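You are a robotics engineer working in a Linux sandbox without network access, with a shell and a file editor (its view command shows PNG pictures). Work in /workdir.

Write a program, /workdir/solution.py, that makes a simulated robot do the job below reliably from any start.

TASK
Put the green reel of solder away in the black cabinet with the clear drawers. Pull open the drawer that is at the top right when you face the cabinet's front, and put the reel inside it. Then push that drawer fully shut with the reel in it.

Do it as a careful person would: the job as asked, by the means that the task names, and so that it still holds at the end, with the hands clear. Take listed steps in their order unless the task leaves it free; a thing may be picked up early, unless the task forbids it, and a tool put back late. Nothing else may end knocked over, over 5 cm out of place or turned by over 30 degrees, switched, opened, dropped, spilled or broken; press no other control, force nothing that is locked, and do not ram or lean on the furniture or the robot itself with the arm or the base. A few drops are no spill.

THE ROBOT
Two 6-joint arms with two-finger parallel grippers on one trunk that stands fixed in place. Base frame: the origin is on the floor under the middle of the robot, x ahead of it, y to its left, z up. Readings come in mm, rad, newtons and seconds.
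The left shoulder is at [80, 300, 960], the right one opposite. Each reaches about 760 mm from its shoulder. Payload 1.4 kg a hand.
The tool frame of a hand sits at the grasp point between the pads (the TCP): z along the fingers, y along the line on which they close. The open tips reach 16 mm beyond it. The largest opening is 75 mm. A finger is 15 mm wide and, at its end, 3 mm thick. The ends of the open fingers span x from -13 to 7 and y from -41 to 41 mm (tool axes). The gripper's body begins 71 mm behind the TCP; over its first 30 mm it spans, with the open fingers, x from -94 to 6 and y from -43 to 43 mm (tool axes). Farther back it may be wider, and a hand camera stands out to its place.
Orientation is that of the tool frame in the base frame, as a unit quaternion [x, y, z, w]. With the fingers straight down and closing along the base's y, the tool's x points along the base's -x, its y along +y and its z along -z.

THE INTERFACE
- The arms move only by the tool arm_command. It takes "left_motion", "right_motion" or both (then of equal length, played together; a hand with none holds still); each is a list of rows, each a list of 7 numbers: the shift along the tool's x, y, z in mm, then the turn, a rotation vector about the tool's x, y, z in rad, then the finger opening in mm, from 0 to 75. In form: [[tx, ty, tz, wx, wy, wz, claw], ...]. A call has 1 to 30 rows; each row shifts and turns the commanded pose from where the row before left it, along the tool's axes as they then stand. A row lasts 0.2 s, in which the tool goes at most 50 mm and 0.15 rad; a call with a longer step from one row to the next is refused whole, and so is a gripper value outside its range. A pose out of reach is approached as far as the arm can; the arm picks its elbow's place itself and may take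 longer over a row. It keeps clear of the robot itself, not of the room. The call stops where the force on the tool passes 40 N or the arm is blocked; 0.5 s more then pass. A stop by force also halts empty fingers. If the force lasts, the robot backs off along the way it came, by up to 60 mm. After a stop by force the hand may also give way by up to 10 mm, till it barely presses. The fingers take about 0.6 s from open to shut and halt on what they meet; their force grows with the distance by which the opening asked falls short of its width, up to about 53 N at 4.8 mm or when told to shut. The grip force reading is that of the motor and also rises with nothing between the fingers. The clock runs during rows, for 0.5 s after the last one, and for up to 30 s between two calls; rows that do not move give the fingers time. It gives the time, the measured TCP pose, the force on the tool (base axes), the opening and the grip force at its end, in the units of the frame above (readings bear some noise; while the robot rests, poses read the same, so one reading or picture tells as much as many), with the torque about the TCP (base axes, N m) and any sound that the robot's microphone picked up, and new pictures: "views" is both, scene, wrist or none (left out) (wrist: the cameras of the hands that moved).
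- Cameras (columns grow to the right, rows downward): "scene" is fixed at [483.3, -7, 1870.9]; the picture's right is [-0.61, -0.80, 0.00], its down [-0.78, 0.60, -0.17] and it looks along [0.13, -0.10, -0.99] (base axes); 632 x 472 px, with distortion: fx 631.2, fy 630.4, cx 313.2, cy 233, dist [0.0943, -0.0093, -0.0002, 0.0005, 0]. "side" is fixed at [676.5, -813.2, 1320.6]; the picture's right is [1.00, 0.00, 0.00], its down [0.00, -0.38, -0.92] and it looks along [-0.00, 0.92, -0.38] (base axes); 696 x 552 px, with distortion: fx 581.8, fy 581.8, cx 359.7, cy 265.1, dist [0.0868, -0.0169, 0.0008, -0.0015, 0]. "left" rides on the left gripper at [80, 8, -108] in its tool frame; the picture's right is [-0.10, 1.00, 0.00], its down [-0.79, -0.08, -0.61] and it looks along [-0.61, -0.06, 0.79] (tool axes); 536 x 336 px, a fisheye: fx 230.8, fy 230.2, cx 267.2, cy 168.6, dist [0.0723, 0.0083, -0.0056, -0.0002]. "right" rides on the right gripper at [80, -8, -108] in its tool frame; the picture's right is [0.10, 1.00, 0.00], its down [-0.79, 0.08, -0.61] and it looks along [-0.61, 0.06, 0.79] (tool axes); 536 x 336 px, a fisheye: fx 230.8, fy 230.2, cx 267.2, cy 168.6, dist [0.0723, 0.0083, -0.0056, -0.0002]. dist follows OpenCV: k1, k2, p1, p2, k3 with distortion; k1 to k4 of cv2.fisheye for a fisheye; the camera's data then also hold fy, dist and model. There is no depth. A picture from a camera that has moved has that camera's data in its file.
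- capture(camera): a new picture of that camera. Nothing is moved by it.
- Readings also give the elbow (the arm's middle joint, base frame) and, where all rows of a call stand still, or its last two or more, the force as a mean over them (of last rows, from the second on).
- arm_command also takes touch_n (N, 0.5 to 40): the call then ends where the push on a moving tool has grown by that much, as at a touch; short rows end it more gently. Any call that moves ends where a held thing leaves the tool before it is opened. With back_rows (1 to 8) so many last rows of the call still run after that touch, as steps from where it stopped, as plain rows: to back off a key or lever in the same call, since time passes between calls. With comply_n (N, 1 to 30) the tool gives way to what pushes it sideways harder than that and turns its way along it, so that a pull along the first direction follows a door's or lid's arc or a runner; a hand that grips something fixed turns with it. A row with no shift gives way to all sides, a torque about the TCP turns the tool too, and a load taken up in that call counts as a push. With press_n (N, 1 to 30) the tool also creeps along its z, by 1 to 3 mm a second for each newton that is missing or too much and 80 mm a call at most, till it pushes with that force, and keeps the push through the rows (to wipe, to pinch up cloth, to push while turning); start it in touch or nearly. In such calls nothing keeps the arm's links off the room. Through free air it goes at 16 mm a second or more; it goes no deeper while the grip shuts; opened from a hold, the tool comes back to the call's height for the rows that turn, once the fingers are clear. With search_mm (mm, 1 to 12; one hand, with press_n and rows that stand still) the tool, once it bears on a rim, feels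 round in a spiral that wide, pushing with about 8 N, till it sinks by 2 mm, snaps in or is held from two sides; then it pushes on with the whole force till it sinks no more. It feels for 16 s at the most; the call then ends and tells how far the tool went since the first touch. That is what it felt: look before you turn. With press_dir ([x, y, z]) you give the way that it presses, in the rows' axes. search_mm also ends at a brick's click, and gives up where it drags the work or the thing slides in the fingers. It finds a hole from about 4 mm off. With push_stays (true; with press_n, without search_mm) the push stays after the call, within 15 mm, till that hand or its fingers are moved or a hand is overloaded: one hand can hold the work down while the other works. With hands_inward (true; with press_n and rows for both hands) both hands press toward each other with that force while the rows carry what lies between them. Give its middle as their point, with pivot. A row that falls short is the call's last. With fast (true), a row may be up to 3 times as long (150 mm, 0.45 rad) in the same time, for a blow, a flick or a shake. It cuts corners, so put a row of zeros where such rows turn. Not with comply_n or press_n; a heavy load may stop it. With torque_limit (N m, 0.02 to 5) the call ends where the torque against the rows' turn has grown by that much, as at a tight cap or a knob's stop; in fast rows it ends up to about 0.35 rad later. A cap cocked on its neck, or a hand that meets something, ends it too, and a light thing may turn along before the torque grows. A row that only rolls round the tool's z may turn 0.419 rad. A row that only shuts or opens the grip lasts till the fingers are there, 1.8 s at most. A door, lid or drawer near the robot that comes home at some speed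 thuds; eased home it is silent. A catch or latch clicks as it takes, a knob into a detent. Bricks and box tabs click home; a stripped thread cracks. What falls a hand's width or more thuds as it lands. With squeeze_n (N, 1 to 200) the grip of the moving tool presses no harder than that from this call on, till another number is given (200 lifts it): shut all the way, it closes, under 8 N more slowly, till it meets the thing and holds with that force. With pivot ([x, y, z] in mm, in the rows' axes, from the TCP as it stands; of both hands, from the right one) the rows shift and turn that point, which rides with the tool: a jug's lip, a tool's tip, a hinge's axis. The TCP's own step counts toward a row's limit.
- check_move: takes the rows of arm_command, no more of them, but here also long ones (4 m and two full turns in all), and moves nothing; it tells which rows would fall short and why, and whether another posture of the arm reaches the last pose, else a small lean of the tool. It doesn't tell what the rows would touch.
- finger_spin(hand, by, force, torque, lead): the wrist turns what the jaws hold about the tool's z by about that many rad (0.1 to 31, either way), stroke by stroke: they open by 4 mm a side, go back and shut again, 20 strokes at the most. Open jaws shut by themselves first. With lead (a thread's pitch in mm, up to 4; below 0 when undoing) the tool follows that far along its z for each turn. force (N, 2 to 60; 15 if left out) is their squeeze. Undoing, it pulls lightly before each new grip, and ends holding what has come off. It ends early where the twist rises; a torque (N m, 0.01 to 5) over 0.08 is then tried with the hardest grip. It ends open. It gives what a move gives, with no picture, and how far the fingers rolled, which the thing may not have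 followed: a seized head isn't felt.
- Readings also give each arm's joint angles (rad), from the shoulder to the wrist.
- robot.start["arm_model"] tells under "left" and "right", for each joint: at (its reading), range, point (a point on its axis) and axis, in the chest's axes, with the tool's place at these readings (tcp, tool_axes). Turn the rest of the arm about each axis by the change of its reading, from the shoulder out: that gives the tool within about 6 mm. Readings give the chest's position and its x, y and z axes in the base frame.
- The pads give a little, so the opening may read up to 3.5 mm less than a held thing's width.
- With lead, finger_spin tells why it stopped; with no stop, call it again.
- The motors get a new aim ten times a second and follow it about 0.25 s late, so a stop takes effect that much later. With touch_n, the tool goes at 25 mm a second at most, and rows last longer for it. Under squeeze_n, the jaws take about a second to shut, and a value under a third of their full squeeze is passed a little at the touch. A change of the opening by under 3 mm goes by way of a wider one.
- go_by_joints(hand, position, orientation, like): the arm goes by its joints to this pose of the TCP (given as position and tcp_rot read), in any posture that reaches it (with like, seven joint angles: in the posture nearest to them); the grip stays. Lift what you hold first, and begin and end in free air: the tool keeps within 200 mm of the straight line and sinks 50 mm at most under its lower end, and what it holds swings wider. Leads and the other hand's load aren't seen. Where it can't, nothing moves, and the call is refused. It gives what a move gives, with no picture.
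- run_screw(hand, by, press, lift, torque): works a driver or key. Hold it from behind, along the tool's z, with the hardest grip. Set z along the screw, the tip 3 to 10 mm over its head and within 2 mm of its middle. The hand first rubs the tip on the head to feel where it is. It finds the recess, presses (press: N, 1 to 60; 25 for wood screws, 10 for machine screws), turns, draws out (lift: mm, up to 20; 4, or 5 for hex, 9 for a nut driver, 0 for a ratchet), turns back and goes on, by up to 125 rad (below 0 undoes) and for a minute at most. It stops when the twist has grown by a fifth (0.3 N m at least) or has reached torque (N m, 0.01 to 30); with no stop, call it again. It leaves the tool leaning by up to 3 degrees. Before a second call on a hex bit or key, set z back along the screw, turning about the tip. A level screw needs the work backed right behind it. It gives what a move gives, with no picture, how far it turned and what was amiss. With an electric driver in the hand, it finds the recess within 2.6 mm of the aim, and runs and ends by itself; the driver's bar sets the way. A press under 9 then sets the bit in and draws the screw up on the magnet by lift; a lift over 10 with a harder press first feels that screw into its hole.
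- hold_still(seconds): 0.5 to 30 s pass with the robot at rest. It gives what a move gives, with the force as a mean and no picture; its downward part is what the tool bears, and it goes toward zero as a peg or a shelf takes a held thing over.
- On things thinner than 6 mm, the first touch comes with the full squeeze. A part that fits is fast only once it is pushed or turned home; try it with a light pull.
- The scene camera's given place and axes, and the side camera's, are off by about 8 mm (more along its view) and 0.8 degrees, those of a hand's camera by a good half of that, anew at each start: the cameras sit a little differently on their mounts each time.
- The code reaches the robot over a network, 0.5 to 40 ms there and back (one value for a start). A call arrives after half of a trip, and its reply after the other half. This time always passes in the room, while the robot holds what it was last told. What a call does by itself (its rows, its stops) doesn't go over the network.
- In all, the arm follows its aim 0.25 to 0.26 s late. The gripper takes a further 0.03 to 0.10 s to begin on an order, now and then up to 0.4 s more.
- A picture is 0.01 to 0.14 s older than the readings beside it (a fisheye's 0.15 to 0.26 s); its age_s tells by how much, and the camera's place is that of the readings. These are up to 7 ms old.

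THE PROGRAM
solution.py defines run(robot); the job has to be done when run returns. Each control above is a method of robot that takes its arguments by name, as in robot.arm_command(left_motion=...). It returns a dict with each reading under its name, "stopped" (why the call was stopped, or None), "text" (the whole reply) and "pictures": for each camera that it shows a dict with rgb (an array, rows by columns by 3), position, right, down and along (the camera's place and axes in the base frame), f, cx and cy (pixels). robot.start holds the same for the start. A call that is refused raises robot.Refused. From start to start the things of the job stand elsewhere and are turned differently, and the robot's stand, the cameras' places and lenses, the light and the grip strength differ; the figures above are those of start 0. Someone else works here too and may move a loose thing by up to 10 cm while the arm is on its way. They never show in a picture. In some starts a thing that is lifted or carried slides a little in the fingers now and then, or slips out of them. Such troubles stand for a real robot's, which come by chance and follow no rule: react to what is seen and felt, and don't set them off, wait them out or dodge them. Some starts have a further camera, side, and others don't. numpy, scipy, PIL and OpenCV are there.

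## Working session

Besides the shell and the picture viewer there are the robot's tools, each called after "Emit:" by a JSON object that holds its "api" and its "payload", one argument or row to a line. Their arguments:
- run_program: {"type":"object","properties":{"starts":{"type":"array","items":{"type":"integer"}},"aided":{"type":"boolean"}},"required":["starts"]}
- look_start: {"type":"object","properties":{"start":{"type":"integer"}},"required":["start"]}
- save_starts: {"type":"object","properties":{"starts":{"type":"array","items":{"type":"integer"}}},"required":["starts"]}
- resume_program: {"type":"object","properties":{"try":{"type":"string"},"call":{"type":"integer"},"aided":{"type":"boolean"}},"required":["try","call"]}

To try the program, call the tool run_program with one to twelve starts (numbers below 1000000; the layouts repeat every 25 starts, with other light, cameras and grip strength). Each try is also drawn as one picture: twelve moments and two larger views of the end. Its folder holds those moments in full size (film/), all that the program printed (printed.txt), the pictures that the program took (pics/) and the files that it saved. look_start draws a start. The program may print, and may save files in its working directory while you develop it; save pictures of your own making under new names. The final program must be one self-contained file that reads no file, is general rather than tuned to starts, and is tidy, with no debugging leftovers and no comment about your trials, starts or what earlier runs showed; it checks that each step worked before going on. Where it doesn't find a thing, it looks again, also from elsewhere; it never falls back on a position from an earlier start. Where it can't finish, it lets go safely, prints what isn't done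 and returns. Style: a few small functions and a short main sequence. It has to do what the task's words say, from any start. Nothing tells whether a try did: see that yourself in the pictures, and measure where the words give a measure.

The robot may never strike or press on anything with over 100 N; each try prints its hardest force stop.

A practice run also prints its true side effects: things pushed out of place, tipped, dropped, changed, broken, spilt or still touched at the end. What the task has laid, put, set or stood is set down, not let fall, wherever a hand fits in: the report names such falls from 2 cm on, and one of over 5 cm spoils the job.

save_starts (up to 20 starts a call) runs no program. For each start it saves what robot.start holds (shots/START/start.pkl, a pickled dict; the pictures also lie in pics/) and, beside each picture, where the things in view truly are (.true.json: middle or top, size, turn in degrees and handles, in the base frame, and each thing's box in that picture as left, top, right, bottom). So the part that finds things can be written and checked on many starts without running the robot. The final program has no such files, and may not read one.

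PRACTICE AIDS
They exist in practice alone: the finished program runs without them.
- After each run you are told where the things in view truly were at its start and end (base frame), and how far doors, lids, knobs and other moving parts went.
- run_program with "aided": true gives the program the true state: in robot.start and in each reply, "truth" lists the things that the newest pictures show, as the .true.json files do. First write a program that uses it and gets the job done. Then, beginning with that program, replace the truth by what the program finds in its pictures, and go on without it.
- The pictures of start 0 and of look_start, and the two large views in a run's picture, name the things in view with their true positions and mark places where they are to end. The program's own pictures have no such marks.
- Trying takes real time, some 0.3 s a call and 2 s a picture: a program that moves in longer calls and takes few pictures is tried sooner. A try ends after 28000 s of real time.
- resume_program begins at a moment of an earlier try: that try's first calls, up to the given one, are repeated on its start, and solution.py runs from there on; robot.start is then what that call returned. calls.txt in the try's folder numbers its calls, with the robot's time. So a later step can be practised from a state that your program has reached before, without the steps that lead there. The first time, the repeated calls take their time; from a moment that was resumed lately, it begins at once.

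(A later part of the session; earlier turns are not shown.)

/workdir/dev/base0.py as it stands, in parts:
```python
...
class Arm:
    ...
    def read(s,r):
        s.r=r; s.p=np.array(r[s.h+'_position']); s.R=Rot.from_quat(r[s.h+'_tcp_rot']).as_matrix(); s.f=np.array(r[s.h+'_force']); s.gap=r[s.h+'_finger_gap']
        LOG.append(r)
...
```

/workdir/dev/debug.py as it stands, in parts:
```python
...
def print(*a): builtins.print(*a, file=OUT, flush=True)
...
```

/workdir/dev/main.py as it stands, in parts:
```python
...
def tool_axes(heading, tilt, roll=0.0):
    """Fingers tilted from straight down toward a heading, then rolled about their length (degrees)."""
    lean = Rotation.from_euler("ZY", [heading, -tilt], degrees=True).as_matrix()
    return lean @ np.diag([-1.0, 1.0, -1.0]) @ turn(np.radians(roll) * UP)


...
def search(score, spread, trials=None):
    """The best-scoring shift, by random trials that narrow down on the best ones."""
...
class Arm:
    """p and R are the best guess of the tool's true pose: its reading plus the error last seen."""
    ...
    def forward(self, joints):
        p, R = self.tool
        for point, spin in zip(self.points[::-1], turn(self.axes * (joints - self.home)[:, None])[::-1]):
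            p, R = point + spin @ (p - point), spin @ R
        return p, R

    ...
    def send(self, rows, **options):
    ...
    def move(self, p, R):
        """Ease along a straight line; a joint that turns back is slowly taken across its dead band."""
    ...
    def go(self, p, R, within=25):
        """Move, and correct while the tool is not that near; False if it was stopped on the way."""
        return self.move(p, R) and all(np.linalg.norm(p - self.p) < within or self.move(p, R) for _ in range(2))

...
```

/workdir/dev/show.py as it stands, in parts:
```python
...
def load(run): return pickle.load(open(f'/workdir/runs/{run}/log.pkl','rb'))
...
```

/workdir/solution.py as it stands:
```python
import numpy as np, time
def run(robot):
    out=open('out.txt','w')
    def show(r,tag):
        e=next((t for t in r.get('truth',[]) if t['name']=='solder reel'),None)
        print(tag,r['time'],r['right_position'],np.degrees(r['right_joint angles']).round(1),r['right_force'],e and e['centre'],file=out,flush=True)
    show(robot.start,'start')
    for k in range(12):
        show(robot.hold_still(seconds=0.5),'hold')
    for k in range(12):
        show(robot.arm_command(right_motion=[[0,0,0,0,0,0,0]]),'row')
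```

Emit:
{"api": "resume_program", "payload": {
  "try": "015_start10",
  "call": 43,
  "aided": true
}}

```text
start 10: the program ran to its end; ended at 147 s after 24 calls; force stops 1, the hardest at 40 N; side effects: solder reel is still touched; picture: runs/017_start10/film.png
truly, at the start (base frame, mm): top right small parts cabinet drawer middle [769.0, -165.0, 925.0], slid to 0.0 (shut 0.0, open 125.0); solder reel middle [571.0, -120.0, 754.0], turned 72.0 degrees; top right small parts cabinet drawer inside top [770.0, -166.0, 906.0], turned -135.0 degrees; used adapter board middle [403.0, 304.0, 744.0], turned -135.0 degrees; insulating tape middle [590.0, 244.0, 749.0], turned -135.0 degrees; parts bin middle [559.0, 78.0, 802.0], turned -135.0 degrees; pencil middle [580.0, 481.0, 744.0], turned -135.0 degrees; box of wood screws middle [668.0, -251.0, 766.0], turned -51.0 degrees; steel parts dish middle [721.0, 269.0, 761.0], turned -135.0 degrees; used adapter board middle [608.0, 49.0, 748.0], turned -149.0 degrees; used adapter board middle [607.0, 1.0, 748.0], turned -127.0 degrees; middle right small parts cabinet drawer middle [769.0, -165.0, 848.0], slid to 0.0 (shut 0.0, open 125.0); bottom right small parts cabinet drawer middle [769.0, -165.0, 770.0], slid to 0.0 (shut 0.0, open 125.0); tester's TEST key middle [800.0, 412.0, 764.0], slid to -0.0 (shut 0.0, open 2.0); pliers middle [803.0, 156.0, 748.0], turned -126.0 degrees
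truly, at the end (base frame, mm): top right small parts cabinet drawer middle [681.0, -77.0, 925.0], slid to 124.5 (shut 0.0, open 125.0); solder reel middle [674.0, -63.0, 952.0], turned 72.0 degrees; top right small parts cabinet drawer inside top [682.0, -78.0, 906.0], turned -135.0 degrees; used adapter board middle [403.0, 304.0, 744.0], turned -135.0 degrees; top third small parts cabinet drawer middle [841.0, -93.0, 925.0], slid to 0.0 (shut 0.0, open 125.0); middle right small parts cabinet drawer middle [769.0, -165.0, 848.0], slid to 0.0 (shut 0.0, open 125.0); rubber foot middle [807.0, -85.0, 833.0], turned -135.0 degrees; middle third small parts cabinet drawer middle [841.0, -93.0, 848.0], slid to 0.0 (shut 0.0, open 125.0); rubber foot middle [833.0, -59.0, 833.0], turned -135.0 degrees; rubber foot middle [850.0, -129.0, 833.0], turned -135.0 degrees; used adapter board middle [607.0, 1.0, 748.0], turned -127.0 degrees; insulating tape middle [590.0, 244.0, 749.0], turned -135.0 degrees; bottom right small parts cabinet drawer middle [769.0, -165.0, 770.0], slid to 0.0 (shut 0.0, open 125.0); used adapter board middle [735.0, 14.0, 744.0], turned -104.0 degrees; top second small parts cabinet drawer middle [913.0, -20.0, 925.0], slid to 0.0 (shut 0.0, open 125.0); parts bin middle [559.0, 78.0, 802.0], turned -135.0 degrees
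truly, parts that move: top right small parts cabinet drawer slides from 0 (shut) to 125 (open) mm: 0 at the start, 0 to 124.8 on the way, 124.5 at the end; middle right small parts cabinet drawer slides from 0 (shut) to 125 (open) mm: 0 at the start, 0 to 0 on the way, 0 at the end; bottom right small parts cabinet drawer slides from 0 (shut) to 125 (open) mm: 0 at the start, 0 to 0 on the way, 0 at the end; tester's TEST key slides from 0 (shut) to 2 (open) mm: -0 at the start, -0 to -0 on the way, -0 at the end; top third small parts cabinet drawer slides from 0 (shut) to 125 (open) mm: 0 at the start, 0 to 0 on the way, 0 at the end; middle third small parts cabinet drawer slides from 0 (shut) to 125 (open) mm: 0 at the start, 0 to 0 on the way, 0 at the end; top second small parts cabinet drawer slides from 0 (shut) to 125 (open) mm: 0 at the start, 0 to 0 on the way, 0 at the end; bottom third small parts cabinet drawer slides from 0 (shut) to 125 (open) mm: 0 at the start, 0 to 0 on the way, 0 at the end
```

```bash
cd /workdir; cat runs/017_start10/out.txt
```

```text
start 126.5 [681.3, -52.1, 1057.8] [ 18.   56.2   0.   26.3  33.1  71.9 -11. ] [-11.1, -3.9, -4.0] [675.0, -63.0, 965.0]
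hold 127.5 [678.0, -53.3, 1035.3] [ 18.   56.2   0.   29.3  33.2  71.9 -11. ] [-27.0, -8.8, -13.5] [677.0, -62.0, 983.0]
hold 128.2 [674.4, -55.6, 1005.1] [ 17.9  58.3   0.   29.2  35.6  71.9 -11. ] [12.4, 3.6, 1.7] [675.0, -63.0, 974.0]
hold 129.2 [674.8, -55.2, 995.9] [ 17.9  58.9   0.   29.7  35.3  71.9 -11. ] [15.1, 4.9, 1.7] [674.0, -63.0, 950.0]
hold 130.2 [674.8, -55.2, 996.0] [ 17.9  58.9   0.   29.7  35.3  71.9 -11. ] [15.2, 4.3, 1.4] [674.0, -63.0, 950.0]
hold 131.3 [674.8, -55.2, 996.1] [ 17.9  58.9   0.   29.7  35.3  71.9 -11. ] [14.2, 3.4, 0.8] [674.0, -63.0, 950.0]
hold 132.3 [674.7, -55.2, 996.2] [ 17.9  58.9   0.   29.7  35.3  71.9 -11. ] [14.4, 5.5, 1.8] [674.0, -63.0, 950.0]
hold 133.3 [674.7, -55.2, 996.3] [ 17.9  58.8   0.   29.7  35.2  71.9 -11. ] [13.9, 4.2, 0.8] [674.0, -63.0, 950.0]
hold 134.3 [674.7, -55.2, 996.4] [ 17.9  58.8   0.   29.7  35.2  71.9 -11. ] [14.0, 4.1, 0.3] [674.0, -63.0, 950.0]
hold 135.4 [674.9, -55.2, 996.4] [ 17.9  58.8   0.   29.8  35.2  71.9 -11. ] [13.6, 3.6, 1.4] [674.0, -63.0, 951.0]
hold 136.4 [674.8, -55.2, 996.5] [ 17.9  58.8   0.   29.8  35.2  71.9 -11. ] [14.3, 4.0, 1.5] [674.0, -63.0, 951.0]
hold 137.4 [674.8, -55.2, 996.6] [ 17.9  58.8   0.   29.8  35.2  71.9 -11. ] [13.8, 4.5, 1.4] [674.0, -63.0, 951.0]
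hold 138.4 [674.8, -55.2, 996.7] [ 17.9  58.8   0.   29.8  35.2  71.9 -11. ] [13.1, 3.7, 1.4] [674.0, -63.0, 951.0]
row 139.2 [674.8, -55.2, 996.7] [ 17.9  58.7   0.   29.8  35.2  71.9 -11. ] [12.8, 3.8, 0.8] [674.0, -63.0, 951.0]
row 139.9 [674.8, -55.2, 996.8] [ 17.9  58.7   0.   29.8  35.2  71.9 -11. ] [12.3, 3.6, 1.1] [674.0, -63.0, 951.0]
row 140.6 [674.7, -55.2, 996.9] [ 17.9  58.7   0.   29.8  35.2  71.9 -11. ] [12.9, 4.6, 0.8] [674.0, -63.0, 951.0]
row 141.4 [674.7, -55.2, 996.9] [ 17.9  58.7   0.   29.8  35.2  71.9 -11. ] [12.1, 3.9, -0.4] [674.0, -63.0, 951.0]
row 142.1 [674.5, -55.4, 997.1] [ 17.9  58.7   0.   29.9  35.2  71.9 -11. ] [13.4, 3.6, 0.3] [674.0, -63.0, 951.0]
row 142.8 [674.5, -55.4, 997.2] [ 17.9  58.7   0.   29.9  35.2  71.9 -11. ] [12.3, 4.2, 1.2] [674.0, -63.0, 951.0]
row 143.6 [674.5, -55.4, 997.2] [ 17.9  58.7   0.   29.9  35.2  71.9 -11. ] [13.0, 3.5, 1.5] [674.0, -63.0, 951.0]
row 144.3 [674.5, -55.4, 997.3] [ 17.9  58.7   0.   29.9  35.2  71.9 -11. ] [12.2, 3.8, 1.1] [674.0, -63.0, 952.0]
row 145.0 [674.5, -55.4, 997.4] [ 17.9  58.7   0.   29.9  35.2  71.9 -11. ] [11.7, 4.4, 0.4] [674.0, -63.0, 952.0]
row 145.8 [674.4, -55.4, 997.5] [ 17.9  58.6   0.   29.9  35.2  71.9 -11. ] [11.4, 3.3, 0.9] [674.0, -63.0, 952.0]
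row 146.5 [674.4, -55.4, 997.5] [ 17.9  58.6   0.   29.9  35.2  71.9 -11. ] [12.9, 4.1, 0.9] [674.0, -63.0, 952.0]
row 147.2 [674.4, -55.4, 997.6] [ 17.9  58.6   0.   29.9  35.2  71.9 -11. ] [10.9, 3.7, 1.2] [674.0, -63.0, 952.0]
```

```bash
cd /workdir; python3 - <<'EOF'
import pickle,numpy as np,glob,re
np.set_printoptions(precision=1, suppress=True, linewidth=220)
for d in sorted(glob.glob('runs/015_*'))+sorted(glob.glob('runs/014_*')):
    L=[r for r in pickle.load(open(d+'/log.pkl','rb')) if r.get('call')=='arm_command']
    lines=[l for l in open(d+'/out.txt') if l.startswith(' t')]
    T={round(r['time'],1):r for r in L}
    print(d)
    s=[]
    for l in lines:
        t=float(l.split()[0][1:]); r=T[t]; q=np.degrees(r['right_joint angles'])
        if q[3]<48:
            miss=np.array(re.search(r'miss \[(.*?)\]',l)[1].split(),float); f=np.array(r['right_force'])
            s.append(f"{q[3]:.0f}:z{r['right_position'][2]:.0f}:m{miss[2]:.0f}:f{f[0]:.0f}")
    print('   ',' '.join(s))
EOF
```

```text
runs/015_start10
    27:z1030:m10:f-12 28:z1048:m-5:f-12 28:z1025:m-28:f8 35:z1041:m-12:f13 33:z1036:m-17:f-12
runs/015_start2
    28:z1007:m2:f-0 38:z1047:m-4:f6 44:z953:m0:f-10 41:z953:m-0:f-22 40:z954:m1:f-8 45:z906:m-6:f-6 26:z1054:m2:f5 28:z1044:m-11:f10 30:z984:m-5:f-6 26:z986:m7:f-9 23:z975:m-5:f3 25:z972:m3:f7 27:z970:m4:f-1 25:z969:m5:f-4 24:z969:m5:f7 24:z971:m8:f-0 25:z1047:m-7:f10 45:z954:m-2:f-15 41:z953:m-2:f-20
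runs/015_start5
    32:z1010:m-0:f-9 38:z1049:m-4:f11 48:z952:m1:f-14 44:z952:m-0:f-19 44:z954:m2:f-17 29:z1051:m-2:f2 44:z776:m-1:f-15 42:z777:m-0:f-4 28:z912:m-0:f5 30:z1052:m0:f-7 28:z1040:m-16:f-7 29:z990:m-1:f-4 27:z975:m-10:f8 28:z974:m5:f7 27:z973:m5:f5 27:z973:m6:f8 26:z972:m5:f-0 28:z972:m6:f4 26:z973:m7:f-11 26:z976:m10:f5 40:z1034:m-22:f-2 45:z957:m1:f-12
runs/015_start7
    28:z1006:m-2:f-3 27:z1044:m4:f2 29:z1041:m-3:f-4 27:z979:m0:f-1 28:z969:m-4:f-13 26:z967:m4:f-3 26:z956:m-5:f0 28:z954:m4:f-3 28:z944:m-4:f1 25:z944:m6:f3 28:z943:m5:f0 26:z942:m6:f2 27:z942:m5:f1 28:z941:m6:f1 27:z941:m6:f-2 30:z1030:m-14:f3
runs/015_start8
    41:z1005:m1:f-12 34:z1052:m4:f2 48:z945:m1:f-8 44:z944:m-0:f-21 41:z944:m-0:f-24 41:z947:m2:f-19 27:z1054:m5:f-2 34:z905:m-4:f6 47:z792:m3:f-3 41:z768:m-2:f-0 41:z765:m-5:f-9 28:z889:m-16:f-8 30:z909:m4:f8 27:z1040:m-4:f10 27:z1046:m-2:f5 43:z903:m-6:f6 29:z899:m-6:f8 25:z1045:m1:f8 29:z1048:m-4:f-5 28:z980:m-7:f3 27:z977:m3:f-8 29:z968:m-3:f0 27:z968:m6:f7 29:z968:m5:f7 25:z967:m6:f4 27:z966:m5:f-5 26:z970:m9:f2 28:z1042:m-10:f0 46:z946:m-1:f-11 43:z946:m-1:f-19 41:z946:m-2:f-26
runs/015_start9
    30:z1002:m-4:f-6 23:z1056:m16:f2 48:z942:m1:f-9 44:z941:m-1:f-8 39:z942:m-0:f-8 32:z941:m-1:f-12 29:z941:m-1:f-7 29:z942:m-0:f-10 25:z1041:m1:f-5 41:z895:m-6:f-9 42:z841:m10:f-7 44:z791:m1:f-8 39:z770:m1:f-6 39:z770:m0:f5 32:z892:m-12:f2 23:z1056:m12:f8 26:z1027:m-17:f1 27:z981:m2:f-8 26:z964:m-12:f4 26:z963:m6:f-4 28:z961:m4:f1 24:z960:m6:f5 25:z960:m5:f0 25:z959:m6:f-2 26:z959:m6:f5 25:z960:m6:f-1 25:z1038:m-6:f2 44:z946:m4:f-10 40:z945:m-0:f-7 34:z944:m-1:f-11 27:z945:m-1:f-11 28:z944:m-2:f-23
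runs/014_start0
    44:z1058:m1:f-7 24:z1023:m5:f-9 26:z1003:m-15:f4 24:z1049:m31:f-10 26:z993:m-25:f6 25:z1040:m2:f9 26:z1042:m-3:f7 26:z1044:m-2:f-12 27:z1054:m6:f-3 25:z1046:m-3:f1 28:z1014:m-7:f-12 26:z1028:m7:f2 27:z1019:m-2:f-8 28:z988:m-1:f-11 26:z978:m-4:f8 28:z976:m4:f-7 27:z976:m6:f-4 25:z975:m5:f10 25:z980:m10:f5 26:z1031:m-14:f10 47:z964:m-1:f-22
runs/014_start11
    27:z998:m-3:f0 29:z1037:m9:f2 26:z1025:m-3:f-7 24:z893:m-6:f5 44:z825:m9:f-8 44:z813:m-2:f-7 44:z813:m-2:f-6 30:z878:m-4:f-8 20:z1031:m18:f-3 19:z1002:m-11:f2 25:z769:m3:f-1 29:z753:m-12:f0 26:z786:m20:f9 27:z753:m-13:f-11 27:z754:m-12:f-3 25:z766:m0:f0 29:z773:m6:f2 28:z764:m-3:f0 29:z761:m-5:f4 26:z769:m2:f11 23:z767:m0:f4 27:z895:m-7:f-9 26:z1036:m5:f-2 29:z1024:m-8:f1 26:z1047:m15:f-3 28:z1008:m-24:f-5 28:z1039:m7:f6 28:z988:m-16:f12 26:z1027:m23:f-4 27:z990:m-14:f2 28:z1020:m17:f-3 25:z1032:m4:f4
runs/014_start2
    44:z1046:m2:f-4 26:z1016:m3:f-9 28:z1046:m7:f-4 45:z909:m-2:f-2 25:z1044:m3:f5 26:z1038:m-6:f5 28:z1004:m-12:f4 27:z1026:m10:f9 31:z989:m-27:f-5 23:z1048:m32:f10 25:z1012:m-28:f7 20:z1078:m38:f-4 27:z1021:m-19:f-5 22:z1057:m17:f-3
runs/014_start29
    28:z1034:m2:f-12 31:z997:m-2:f-6 28:z1046:m15:f-11 29:z1007:m-23:f6 26:z1042:m12:f1 29:z1031:m-4:f-0 30:z1008:m2:f2 28:z976:m2:f-9 27:z965:m-5:f1 28:z961:m2:f-9 29:z952:m-3:f-1 27:z952:m6:f-3 29:z944:m-3:f2 27:z942:m5:f-6 27:z941:m4:f3 27:z940:m6:f-3 30:z941:m6:f-2 26:z1033:m2:f-4
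runs/014_start4
    28:z1031:m-3:f-0 26:z1010:m9:f0 28:z992:m-8:f-4 25:z1011:m10:f-8 27:z987:m-13:f2 28:z1030:m10:f8 29:z1023:m-9:f-5 29:z1034:m-2:f3 27:z1007:m-1:f-3 28:z979:m3:f-14 28:z969:m-4:f-0 27:z969:m6:f-4 27:z953:m-9:f-2 26:z955:m8:f-2 27:z944:m-5:f0 27:z944:m6:f-2 28:z940:m2:f4 27:z940:m6:f-2 28:z939:m5:f3 25:z1044:m12:f2
runs/014_start6
    28:z1020:m-2:f-1 27:z996:m-2:f1 27:z1046:m19:f8 27:z1012:m-15:f2 24:z1048:m21:f-2 26:z1007:m-21:f-0 28:z1029:m-2:f0 29:z1001:m-2:f-0 30:z977:m6:f-4 30:z957:m-14:f-4 23:z956:m4:f1 25:z951:m1:f4 27:z950:m6:f-6 28:z944:m0:f-3 23:z944:m5:f4 26:z944:m7:f-2 27:z945:m7:f-9 24:z1036:m9:f2
```

```bash
cd /workdir; cat > dev/p1.py <<'EOF'
def run(robot):
    out=open('out.txt','w'); arm=Arm(robot); arm.limits[0,2]=np.radians(15)
    np.set_printoptions(precision=1, suppress=True, linewidth=220)
    arm.go(np.array([430,-400,1050]),tool_axes(0,45))
    for sh0,tag in ((54,'high'),(64,'low')):
      for e in (55,48,43,39,35,31,27):
        q=np.radians([-25,sh0-(e-27)*0.5,e,0,90,0]); 
        q[3]=np.radians(180-50-0)-q[1]-q[2]
        p,R=arm.forward(q)
        arm.move(p-[60,-30,40],R); arm.move(p,R)
        rows=[]
        for k in range(7):
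            rows.append([arm.read[0][2]-p[2],np.degrees(arm.joints[2])]); arm.send([np.zeros(6)])
        print(tag,e,p,np.array(rows).T[0],np.array(rows).T[1],file=out,flush=True)
EOF
cat dev/main.py dev/p1.py > solution.py
```

```text
(no output)
```

Emit:
{"api": "run_program", "payload": {
  "starts": [10],
  "aided": true
}}

```text
start 10: the program ran to its end; ended at 169 s after 127 calls; force stops 16, the hardest at 50 N; side effects: none; picture: runs/018_start10/film.png
truly, at the start (base frame, mm): top right small parts cabinet drawer middle [769.0, -165.0, 925.0], slid to 0.0 (shut 0.0, open 125.0); solder reel middle [571.0, -120.0, 754.0], turned 72.0 degrees; top right small parts cabinet drawer inside top [770.0, -166.0, 906.0], turned -135.0 degrees; used adapter board middle [403.0, 304.0, 744.0], turned -135.0 degrees; insulating tape middle [590.0, 244.0, 749.0], turned -135.0 degrees; parts bin middle [559.0, 78.0, 802.0], turned -135.0 degrees; pencil middle [580.0, 481.0, 744.0], turned -135.0 degrees; box of wood screws middle [668.0, -251.0, 766.0], turned -51.0 degrees; steel parts dish middle [721.0, 269.0, 761.0], turned -135.0 degrees; used adapter board middle [608.0, 49.0, 748.0], turned -149.0 degrees; used adapter board middle [607.0, 1.0, 748.0], turned -127.0 degrees; middle right small parts cabinet drawer middle [769.0, -165.0, 848.0], slid to 0.0 (shut 0.0, open 125.0); bottom right small parts cabinet drawer middle [769.0, -165.0, 770.0], slid to 0.0 (shut 0.0, open 125.0); tester's TEST key middle [800.0, 412.0, 764.0], slid to -0.0 (shut 0.0, open 2.0); pliers middle [803.0, 156.0, 748.0], turned -126.0 degrees
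truly, at the end (base frame, mm): top right small parts cabinet drawer middle [769.0, -165.0, 925.0], slid to 0.0 (shut 0.0, open 125.0); solder reel middle [571.0, -120.0, 754.0], turned 72.0 degrees; top right small parts cabinet drawer inside top [770.0, -166.0, 906.0], turned -135.0 degrees; used adapter board middle [403.0, 304.0, 744.0], turned -135.0 degrees; insulating tape middle [590.0, 244.0, 749.0], turned -135.0 degrees; parts bin middle [559.0, 78.0, 802.0], turned -135.0 degrees; pencil middle [580.0, 481.0, 744.0], turned -135.0 degrees; box of wood screws middle [668.0, -251.0, 766.0], turned -51.0 degrees; steel parts dish middle [721.0, 269.0, 761.0], turned -135.0 degrees; used adapter board middle [608.0, 49.0, 748.0], turned -149.0 degrees; used adapter board middle [607.0, 1.0, 748.0], turned -127.0 degrees; middle right small parts cabinet drawer middle [769.0, -165.0, 848.0], slid to 0.0 (shut 0.0, open 125.0); tester's TEST key middle [800.0, 412.0, 764.0], slid to -0.0 (shut 0.0, open 2.0); bottom right small parts cabinet drawer middle [769.0, -165.0, 770.0], slid to 0.0 (shut 0.0, open 125.0); pliers middle [803.0, 156.0, 748.0], turned -126.0 degrees
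truly, parts that move: top right small parts cabinet drawer slides from 0 (shut) to 125 (open) mm: 0 at the start, 0 to 0 on the way, 0 at the end; middle right small parts cabinet drawer slides from 0 (shut) to 125 (open) mm: 0 at the start, 0 to 0 on the way, 0 at the end; bottom right small parts cabinet drawer slides from 0 (shut) to 125 (open) mm: 0 at the start, 0 to 0 on the way, 0 at the end; tester's TEST key slides from 0 (shut) to 2 (open) mm: -0 at the start, -0 to -0 on the way, -0 at the end
```

```bash
cd /workdir; cat runs/018_start10/out.txt
```

```text
high 55 [ 599.2 -551.1 1012.5] [-34.9 -32.  -32.  -32.  -32.  -32.  -32. ] [83.3 83.3 83.3 83.3 83.3 83.3 83.3]
high 48 [ 607.5 -555.  1016.9] [-45.7 -42.2 -42.2 -42.2 -42.2 -42.2 -42.2] [82.5 82.5 82.5 82.5 82.5 82.5 82.5]
high 43 [ 612.6 -557.4 1019.5] [-53.8 -49.7 -49.9 -49.9 -49.9 -49.9 -49.9] [81.5 81.5 81.5 81.5 81.5 81.5 81.5]
high 39 [ 616.2 -559.1 1021.2] [-58.2 -56.1 -56.1 -56.1 -56.1 -56.1 -56.1] [80.1 80.1 80.1 80.1 80.1 80.1 80.2]
high 35 [ 619.2 -560.5 1022.7] [-62.7 -60.6 -60.6 -60.6 -60.6 -60.6 -60.6] [79.6 79.6 79.6 79.6 79.6 79.6 79.6]
high 31 [ 621.8 -561.7 1023.8] [-66.7 -64.7 -64.7 -64.7 -64.7 -64.7 -64.7] [79.3 79.3 79.3 79.3 79.3 79.3 79.3]
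high 27 [ 623.8 -562.6 1024.6] [-69.9 -68.4 -68.4 -68.3 -68.3 -68.3 -68.2] [78.7 78.7 78.7 78.7 78.7 78.7 78.7]
low 55 [ 631.3 -566.1  936.1] [0.8 4.1 4.1 4.1 4.1 4.2 4.2] [77.9 77.9 77.9 77.9 77.9 77.9 77.9]
low 48 [ 640.2 -570.3  938.8] [-10.8  -9.   -9.   -9.   -9.   -9.   -9. ] [73. 73. 73. 73. 73. 73. 73.]
low 43 [ 645.6 -572.8  940.4] [-15.6 -15.  -15.  -15.  -15.1 -15.1 -15.1] [72.7 72.7 72.7 72.7 72.7 72.8 72.8]
low 39 [ 649.4 -574.5  941.4] [-22.3 -21.9 -21.9 -22.  -22.  -22.  -22. ] [73.7 73.7 73.7 73.7 73.7 73.7 73.7]
low 35 [ 652.6 -576.   942.3] [-29.8 -28.7 -28.7 -28.7 -28.7 -28.7 -28.7] [73.9 73.9 73.9 73.9 74.  74.  74. ]
low 31 [ 655.3 -577.3  942.9] [-34.1 -32.8 -32.9 -32.9 -32.9 -33.  -33. ] [73.  73.1 73.1 73.1 73.1 73.1 73.1]
low 27 [ 657.5 -578.3  943.3] [-37.3 -36.6 -36.6 -36.6 -36.6 -36.6 -36.7] [72.2 72.3 72.3 72.3 72.3 72.3 72.3]
```

View /workdir/runs/018_start10/film.png

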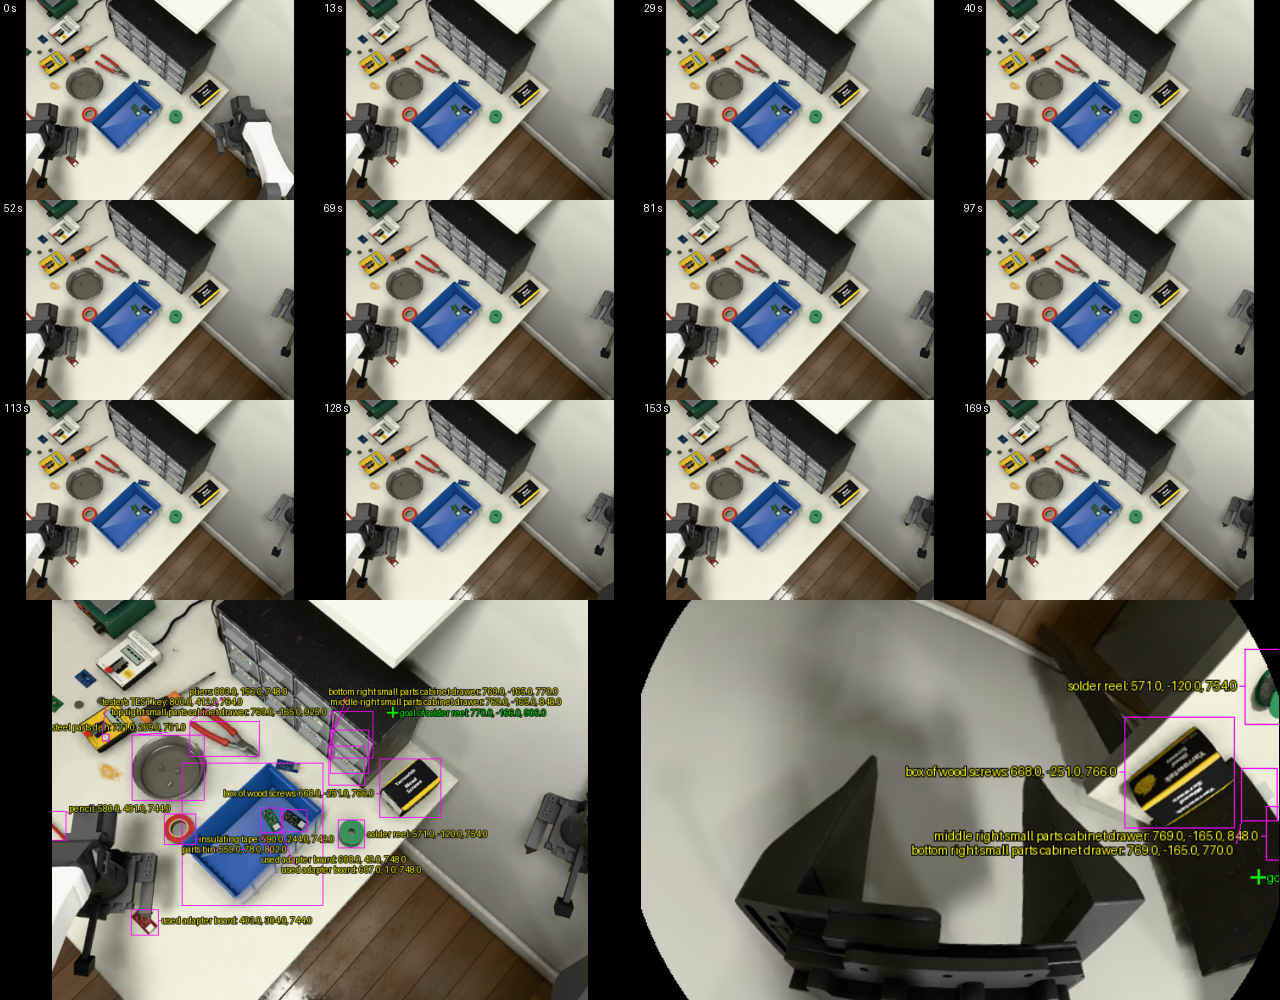

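```bash
cd /workdir; sed -i 's/q=np.radians(\[-25,/q=np.radians([32,/; s/p-\[60,-30,40\]/p-[50,30,-20]/; s/np.array(\[430,-400,1050\])/np.array([430,-200,1050])/' dev/p1.py; cat dev/main.py dev/p1.py > solution.py
```

```text
(no output)
```

Emit:
{"api": "run_program", "payload": {
  "starts": [10,2],
  "aided": true
}}

```text
start 10: the program ran to its end; ended at 180 s after 127 calls; force stops 0; side effects: none; picture: runs/019_start10/film.png
truly, at the start (base frame, mm): top right small parts cabinet drawer middle [769.0, -165.0, 925.0], slid to 0.0 (shut 0.0, open 125.0); solder reel middle [571.0, -120.0, 754.0], turned 72.0 degrees; top right small parts cabinet drawer inside top [770.0, -166.0, 906.0], turned -135.0 degrees; used adapter board middle [403.0, 304.0, 744.0], turned -135.0 degrees; insulating tape middle [590.0, 244.0, 749.0], turned -135.0 degrees; parts bin middle [559.0, 78.0, 802.0], turned -135.0 degrees; pencil middle [580.0, 481.0, 744.0], turned -135.0 degrees; box of wood screws middle [668.0, -251.0, 766.0], turned -51.0 degrees; steel parts dish middle [721.0, 269.0, 761.0], turned -135.0 degrees; used adapter board middle [608.0, 49.0, 748.0], turned -149.0 degrees; used adapter board middle [607.0, 1.0, 748.0], turned -127.0 degrees; middle right small parts cabinet drawer middle [769.0, -165.0, 848.0], slid to 0.0 (shut 0.0, open 125.0); bottom right small parts cabinet drawer middle [769.0, -165.0, 770.0], slid to 0.0 (shut 0.0, open 125.0); tester's TEST key middle [800.0, 412.0, 764.0], slid to -0.0 (shut 0.0, open 2.0); pliers middle [803.0, 156.0, 748.0], turned -126.0 degrees
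truly, at the end (base frame, mm): top right small parts cabinet drawer middle [769.0, -165.0, 925.0], slid to 0.0 (shut 0.0, open 125.0); solder reel middle [571.0, -120.0, 754.0], turned 72.0 degrees; top right small parts cabinet drawer inside top [770.0, -166.0, 906.0], turned -135.0 degrees; used adapter board middle [403.0, 304.0, 744.0], turned -135.0 degrees; parts bin middle [559.0, 78.0, 802.0], turned -135.0 degrees; used adapter board middle [608.0, 49.0, 748.0], turned -149.0 degrees; used adapter board middle [607.0, 1.0, 748.0], turned -127.0 degrees; rubber foot middle [807.0, -85.0, 833.0], turned -135.0 degrees; insulating tape middle [590.0, 244.0, 749.0], turned -135.0 degrees; rubber foot middle [833.0, -59.0, 833.0], turned -135.0 degrees; top third small parts cabinet drawer middle [841.0, -93.0, 925.0], slid to 0.0 (shut 0.0, open 125.0); middle right small parts cabinet drawer middle [769.0, -165.0, 848.0], slid to 0.0 (shut 0.0, open 125.0); middle third small parts cabinet drawer middle [841.0, -93.0, 848.0], slid to 0.0 (shut 0.0, open 125.0); small circuit board middle [748.0, -144.0, 755.0], turned -128.0 degrees; bottom right small parts cabinet drawer middle [769.0, -165.0, 770.0], slid to 0.0 (shut 0.0, open 125.0); pliers middle [803.0, 156.0, 748.0], turned -126.0 degrees
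truly, parts that move: top right small parts cabinet drawer slides from 0 (shut) to 125 (open) mm: 0 at the start, 0 to 0 on the way, 0 at the end; middle right small parts cabinet drawer slides from 0 (shut) to 125 (open) mm: 0 at the start, 0 to 0 on the way, 0 at the end; bottom right small parts cabinet drawer slides from 0 (shut) to 125 (open) mm: 0 at the start, 0 to 0 on the way, 0 at the end; tester's TEST key slides from 0 (shut) to 2 (open) mm: -0 at the start, -0 to -0 on the way, -0 at the end; top third small parts cabinet drawer slides from 0 (shut) to 125 (open) mm: 0 at the start, 0 to 0 on the way, 0 at the end; middle third small parts cabinet drawer slides from 0 (shut) to 125 (open) mm: 0 at the start, 0 to 0 on the way, 0 at the end; top second small parts cabinet drawer slides from 0 (shut) to 125 (open) mm: 0 at the start, 0 to 0 on the way, 0 at the end

start 2: the program ran to its end; ended at 179 s after 127 calls; force stops 0; side effects: none; picture: runs/019_start2/film.png
truly, at the start (base frame, mm): top right small parts cabinet drawer middle [860.0, -73.0, 925.0], slid to 0.0 (shut 0.0, open 125.0); solder reel middle [681.0, -220.0, 754.0], turned -36.0 degrees; top right small parts cabinet drawer inside top [862.0, -73.0, 906.0], turned -90.0 degrees; tester's TEST key middle [474.0, 357.0, 764.0], slid to -0.0 (shut 0.0, open 2.0); cell tester's contact clip middle [465.0, 383.0, 770.0], turned to -0.0 degrees (shut 0.0, open 100.0); cell tester middle [495.0, 380.0, 754.0], turned -96.0 degrees; pencil middle [270.0, 250.0, 744.0], turned -90.0 degrees; steel parts dish middle [520.0, 200.0, 761.0], turned -90.0 degrees; rechargeable cell middle [488.0, 475.0, 742.0], turned -66.0 degrees; rechargeable cell middle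 [529.0, 448.0, 742.0], turned -116.0 degrees; insulating tape middle [445.0, 90.0, 749.0], turned -90.0 degrees; small circuit board middle [450.0, 520.0, 744.0], turned -83.0 degrees; cross screwdriver middle [660.0, 330.0, 755.0], turned -6.0 degrees; cell charger's contact clip middle [600.0, 475.0, 770.0], turned to -0.0 degrees (shut 0.0, open 100.0); small circuit board middle [542.0, 518.0, 744.0], turned -89.0 degrees; pliers middle [658.0, 178.0, 748.0], turned -81.0 degrees
truly, at the end (base frame, mm): top right small parts cabinet drawer middle [860.0, -73.0, 925.0], slid to 0.0 (shut 0.0, open 125.0); solder reel middle [681.0, -220.0, 754.0], turned -36.0 degrees; tester's TEST key middle [474.0, 357.0, 764.0], slid to -0.0 (shut 0.0, open 2.0); cell tester's contact clip middle [465.0, 383.0, 770.0], turned to -0.0 degrees (shut 0.0, open 100.0); cell tester middle [495.0, 380.0, 754.0], turned -96.0 degrees; small screw middle [511.0, 222.0, 756.0], turned -24.0 degrees; pencil middle [270.0, 250.0, 744.0], turned -90.0 degrees; parts bin middle [540.0, -50.0, 802.0], turned -90.0 degrees; small screw middle [499.0, 179.0, 756.0], turned 70.0 degrees; steel parts dish middle [520.0, 200.0, 761.0], turned -90.0 degrees; used adapter board middle [595.0, -35.0, 748.0], turned -104.0 degrees; small screw middle [531.0, 190.0, 756.0], turned 23.0 degrees; used adapter board middle [710.0, 30.0, 744.0], turned -59.0 degrees; used adapter board middle [628.0, -70.0, 748.0], turned -82.0 degrees; rubber foot middle [831.0, 48.0, 833.0], turned -90.0 degrees; rubber foot middle [831.0, 10.0, 833.0], turned -90.0 degrees
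truly, parts that move: top right small parts cabinet drawer slides from 0 (shut) to 125 (open) mm: 0 at the start, 0 to 0 on the way, 0 at the end; tester's TEST key slides from 0 (shut) to 2 (open) mm: -0 at the start, -0 to -0 on the way, -0 at the end; cell tester's contact clip turns from 0 (shut) to 100 (open) degrees: -0 at the start, -0 to -0 on the way, -0 at the end; cell charger's contact clip turns from 0 (shut) to 100 (open) degrees: -0 at the start, -0 to -0 on the way, -0 at the end; top third small parts cabinet drawer slides from 0 (shut) to 125 (open) mm: 0 at the start, 0 to 0 on the way, 0 at the end
```

```bash
cd /workdir; cat runs/019_start*/out.txt
```

```text
high 55 [ 564.5   15.4 1012.5] [1.1 1.2 1.2 1.3 1.3 1.3 1.3] [55.3 55.3 55.3 55.3 55.3 55.3 55.3]
high 48 [ 572.3   20.3 1016.9] [0.8 1.  1.1 1.1 1.1 1.1 1.1] [47.1 47.1 47.  47.  47.  47.  47. ]
high 43 [ 577.1   23.3 1019.5] [1.9 2.  2.  2.  2.  2.  2. ] [43.8 43.8 43.8 43.8 43.8 43.8 43.8]
high 39 [ 580.4   25.3 1021.2] [-0.6 -0.6 -0.5 -0.5 -0.3 -0.4 -0.4] [39.8 39.8 39.8 39.8 39.6 39.6 39.6]
high 35 [ 583.2   27.1 1022.7] [-1.6 -1.5 -1.5 -1.4 -1.3 -1.3 -1.2] [36.3 36.3 36.2 36.2 36.2 36.2 36.2]
high 31 [ 585.6   28.6 1023.8] [3.  1.9 2.  2.  2.  2.1 2.1] [29.8 29.8 29.8 29.8 29.7 29.7 29.7]
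high 27 [ 587.6   29.8 1024.6] [ 2.1 -4.2 -0.9 -0.9 -0.8 -0.8 -0. ] [27.8 28.4 27.9 27.9 27.9 27.9 27.5]
low 55 [594.5  34.2 936.1] [-2.4 -2.4 -2.3 -2.3 -2.3 -2.3 -2.3] [57.  57.  57.  57.  57.  56.9 56.9]
low 48 [602.9  39.4 938.8] [3.6 3.7 3.7 3.7 3.7 3.7 3.7] [49.7 49.7 49.6 49.6 49.6 49.6 49.6]
low 43 [608.   42.6 940.4] [4.5 4.4 4.4 4.4 4.4 4.4 4.4] [42.  42.  42.  41.9 41.9 41.9 41.9]
low 39 [611.5  44.8 941.4] [-1.3 -0.9 -0.8 -0.8 -0.8 -0.8 -0.7] [39.3 39.3 39.2 39.2 39.2 39.2 39.2]
low 35 [614.5  46.7 942.3] [4.4 5.6 5.7 5.7 5.7 5.7 5.7] [36.2 36.1 36.1 36.1 36.1 36.1 36.1]
low 31 [617.   48.2 942.9] [4.5 3.9 4.  4.  4.1 4.1 4.1] [32.3 32.4 32.4 32.4 32.4 32.3 32.3]
low 27 [619.   49.5 943.3] [-3.2 -5.4 -2.  -1.9 -1.9 -1.8 -1.8] [29.8 30.2 29.7 29.6 29.6 29.6 29.6]
high 55 [ 564.5   15.2 1012.4] [0.5 0.5 0.5 0.5 0.6 0.6 0.6] [55.3 55.3 55.3 55.3 55.3 55.3 55.3]
high 48 [ 572.3   20.  1016.8] [1.3 1.4 1.4 1.4 1.4 1.4 1.4] [48.1 48.1 48.1 48.1 48.1 48.1 48.1]
high 43 [ 577.    23.  1019.4] [0.8 1.3 1.3 1.3 1.3 1.3 1.3] [43.3 43.3 43.3 43.3 43.3 43.3 43.3]
high 39 [ 580.3   25.1 1021.1] [1.9 1.9 1.9 1.9 1.9 1.9 2. ] [40.8 40.6 40.5 40.5 40.5 40.5 40.5]
high 35 [ 583.2   26.9 1022.5] [2.8 3.  3.  3.  3.  3.  3. ] [34.7 34.7 34.7 34.7 34.7 34.7 34.7]
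high 31 [ 585.6   28.4 1023.7] [2.8 2.9 2.9 2.9 2.9 2.9 2.9] [32.2 32.2 32.2 32.2 32.2 32.2 32.2]
high 27 [ 587.5   29.6 1024.5] [3.3 3.4 3.4 3.4 3.4 3.4 3.4] [26.6 26.6 26.6 26.6 26.6 26.6 26.6]
low 55 [594.5  33.9 936. ] [2.7 2.8 2.8 2.8 2.8 2.8 2.8] [55.3 55.3 55.3 55.3 55.3 55.3 55.3]
low 48 [602.8  39.1 938.7] [2.9 3.  3.  3.  3.  3.  3. ] [48.5 48.5 48.5 48.5 48.5 48.5 48.5]
low 43 [607.9  42.3 940.3] [3.8 3.9 3.9 3.9 3.9 3.9 3.9] [42.6 42.6 42.6 42.6 42.6 42.6 42.6]
low 39 [611.4  44.5 941.3] [4.8 4.7 4.6 4.6 4.5 4.5 4.5] [40.1 40.1 40.1 40.1 40.1 40.1 40.1]
low 35 [614.4  46.4 942.1] [3.9 3.9 3.9 3.9 3.9 3.9 3.9] [37.5 37.5 37.5 37.5 37.5 37.5 37.5]
low 31 [616.9  48.  942.7] [2.4 2.4 2.4 2.4 2.4 2.4 2.4] [34.1 34.1 34.1 34.1 34.1 34.1 34.1]
low 27 [619.   49.2 943.1] [5.8 5.8 5.8 5.8 5.8 5.8 4.8] [28.  28.  28.  28.  28.  28.  27.7]
```

```bash
cd /workdir; cat > dev/p1.py <<'EOF'
def run(robot):
    out=open('out.txt','w'); arm=Arm(robot)
    np.set_printoptions(precision=1, suppress=True, linewidth=220)
    arm.go(np.array([430,-200,1050]),tool_axes(0,45))
    for e in (42,38,35,32,29,26):
      for x in (0,40):
        arm.limits[0,2]=np.radians(e)
        p,R=np.array([620.,35,1055])+[x*.7,x*.7,0],tool_axes(40,50)
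        arm.move(np.array([540.,-80,1055]),tool_axes(43,42)); arm.move(p,R)
        rows=[]
        for k in range(5):
            rows.append([arm.read[0][2]-p[2],np.degrees(arm.joints[2])]); arm.send([np.zeros(6)])
        print(e,x,np.array(rows).T[0],np.array(rows).T[1],np.degrees(np.arccos(-arm.R[2,2])).round(),file=out,flush=True)
EOF
cat dev/main.py dev/p1.py > solution.py
```

```text
(no output)
```

Emit:
{"api": "run_program", "payload": {
  "starts": [10,0],
  "aided": true
}}

```text
start 10: the program ran to its end; ended at 165 s after 85 calls; force stops 0; side effects: none; picture: runs/020_start10/film.png
truly, at the start (base frame, mm): top right small parts cabinet drawer middle [769.0, -165.0, 925.0], slid to 0.0 (shut 0.0, open 125.0); solder reel middle [571.0, -120.0, 754.0], turned 72.0 degrees; top right small parts cabinet drawer inside top [770.0, -166.0, 906.0], turned -135.0 degrees; used adapter board middle [403.0, 304.0, 744.0], turned -135.0 degrees; insulating tape middle [590.0, 244.0, 749.0], turned -135.0 degrees; parts bin middle [559.0, 78.0, 802.0], turned -135.0 degrees; pencil middle [580.0, 481.0, 744.0], turned -135.0 degrees; box of wood screws middle [668.0, -251.0, 766.0], turned -51.0 degrees; steel parts dish middle [721.0, 269.0, 761.0], turned -135.0 degrees; used adapter board middle [608.0, 49.0, 748.0], turned -149.0 degrees; used adapter board middle [607.0, 1.0, 748.0], turned -127.0 degrees; middle right small parts cabinet drawer middle [769.0, -165.0, 848.0], slid to 0.0 (shut 0.0, open 125.0); bottom right small parts cabinet drawer middle [769.0, -165.0, 770.0], slid to 0.0 (shut 0.0, open 125.0); tester's TEST key middle [800.0, 412.0, 764.0], slid to -0.0 (shut 0.0, open 2.0); pliers middle [803.0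, 156.0, 748.0], turned -126.0 degrees
truly, at the end (base frame, mm): top right small parts cabinet drawer middle [769.0, -165.0, 925.0], slid to 0.0 (shut 0.0, open 125.0); solder reel middle [571.0, -120.0, 754.0], turned 72.0 degrees; top right small parts cabinet drawer inside top [770.0, -166.0, 906.0], turned -135.0 degrees; used adapter board middle [403.0, 304.0, 744.0], turned -135.0 degrees; insulating tape middle [590.0, 244.0, 749.0], turned -135.0 degrees; top third small parts cabinet drawer middle [841.0, -93.0, 925.0], slid to 0.0 (shut 0.0, open 125.0); parts bin middle [559.0, 78.0, 802.0], turned -135.0 degrees; rubber foot middle [807.0, -85.0, 833.0], turned -135.0 degrees; used adapter board middle [608.0, 49.0, 748.0], turned -149.0 degrees; rubber foot middle [833.0, -59.0, 833.0], turned -135.0 degrees; top second small parts cabinet drawer middle [913.0, -20.0, 925.0], slid to 0.0 (shut 0.0, open 125.0); used adapter board middle [607.0, 1.0, 748.0], turned -127.0 degrees; middle third small parts cabinet drawer middle [841.0, -93.0, 848.0], slid to 0.0 (shut 0.0, open 125.0); pencil middle [580.0, 481.0, 744.0], turned -135.0 degrees; middle right small parts cabinet drawer middle [769.0, -165.0, 848.0], slid to 0.0 (shut 0.0, open 125.0); heat sink middle [905.0, 13.0, 834.0], turned -130.0 degrees
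truly, parts that move: top right small parts cabinet drawer slides from 0 (shut) to 125 (open) mm: 0 at the start, 0 to 0 on the way, 0 at the end; middle right small parts cabinet drawer slides from 0 (shut) to 125 (open) mm: 0 at the start, 0 to 0 on the way, 0 at the end; bottom right small parts cabinet drawer slides from 0 (shut) to 125 (open) mm: 0 at the start, 0 to 0 on the way, 0 at the end; tester's TEST key slides from 0 (shut) to 2 (open) mm: -0 at the start, -0 to -0 on the way, -0 at the end; top third small parts cabinet drawer slides from 0 (shut) to 125 (open) mm: 0 at the start, 0 to 0 on the way, 0 at the end; middle third small parts cabinet drawer slides from 0 (shut) to 125 (open) mm: 0 at the start, 0 to 0 on the way, 0 at the end; top second small parts cabinet drawer slides from 0 (shut) to 125 (open) mm: 0 at the start, 0 to 0 on the way, 0 at the end

start 0: the program ran to its end; ended at 163 s after 85 calls; force stops 0; side effects: none; picture: runs/020_start0/film.png
truly, at the start (base frame, mm): top right small parts cabinet drawer middle [860.0, -73.0, 925.0], slid to 0.0 (shut 0.0, open 125.0); solder reel middle [689.0, -197.0, 754.0], turned 175.0 degrees; tester's TEST key middle [474.0, 357.0, 764.0], slid to -0.0 (shut 0.0, open 2.0); cell tester's contact clip middle [465.0, 383.0, 770.0], turned to -0.0 degrees (shut 0.0, open 100.0); cell tester middle [495.0, 380.0, 754.0], turned -96.0 degrees; pencil middle [270.0, 250.0, 744.0], turned -90.0 degrees; steel parts dish middle [520.0, 200.0, 761.0], turned -90.0 degrees; rechargeable cell middle [488.0, 475.0, 742.0], turned -66.0 degrees; rechargeable cell middle [529.0, 448.0, 742.0], turned -116.0 degrees; insulating tape middle [445.0, 90.0, 749.0], turned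 -90.0 degrees; small circuit board middle [450.0, 520.0, 744.0], turned -83.0 degrees; cross screwdriver middle [660.0, 330.0, 755.0], turned -6.0 degrees; cell charger's contact clip middle [600.0, 475.0, 770.0], turned to -0.0 degrees (shut 0.0, open 100.0); small circuit board middle [542.0, 518.0, 744.0], turned -89.0 degrees; parts bin middle [540.0, -50.0, 802.0], turned -90.0 degrees; pliers middle [658.0, 178.0, 748.0], turned -81.0 degrees
truly, at the end (base frame, mm): top right small parts cabinet drawer middle [860.0, -73.0, 925.0], slid to 0.0 (shut 0.0, open 125.0); solder reel middle [689.0, -197.0, 754.0], turned 175.0 degrees; top right small parts cabinet drawer inside top [862.0, -73.0, 906.0], turned -90.0 degrees; tester's TEST key middle [474.0, 357.0, 764.0], slid to -0.0 (shut 0.0, open 2.0); cell tester's contact clip middle [465.0, 383.0, 770.0], turned to -0.0 degrees (shut 0.0, open 100.0); cell tester middle [495.0, 380.0, 754.0], turned -96.0 degrees; pencil middle [270.0, 250.0, 744.0], turned -90.0 degrees; steel parts dish middle [520.0, 200.0, 761.0], turned -90.0 degrees; small screw middle [573.0, 312.0, 742.0], turned 117.0 degrees; top third small parts cabinet drawer middle [860.0, 29.0, 925.0], slid to 0.0 (shut 0.0, open 125.0); top second small parts cabinet drawer middle [860.0, 131.0, 925.0], slid to 0.0 (shut 0.0, open 125.0); small screw middle [597.0, 295.0, 742.0], turned 164.0 degrees; rechargeable cell middle [488.0, 475.0, 742.0], turned -66.0 degrees; rechargeable cell middle [529.0, 448.0, 742.0], turned -116.0 degrees; insulating tape middle [445.0, 90.0, 749.0], turned -90.0 degrees; rubber foot middle [831.0, 48.0, 833.0], turned -90.0 degrees
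truly, parts that move: top right small parts cabinet drawer slides from 0 (shut) to 125 (open) mm: 0 at the start, 0 to 0 on the way, 0 at the end; tester's TEST key slides from 0 (shut) to 2 (open) mm: -0 at the start, -0 to -0 on the way, -0 at the end; cell tester's contact clip turns from 0 (shut) to 100 (open) degrees: -0 at the start, -0 to -0 on the way, -0 at the end; cell charger's contact clip turns from 0 (shut) to 100 (open) degrees: -0 at the start, -0 to -0 on the way, -0 at the end; top third small parts cabinet drawer slides from 0 (shut) to 125 (open) mm: 0 at the start, 0 to 0 on the way, 0 at the end; top second small parts cabinet drawer slides from 0 (shut) to 125 (open) mm: 0 at the start, 0 to 0 on the way, 0 at the end; middle third small parts cabinet drawer slides from 0 (shut) to 125 (open) mm: 0 at the start, 0 to 0 on the way, 0 at the end
```

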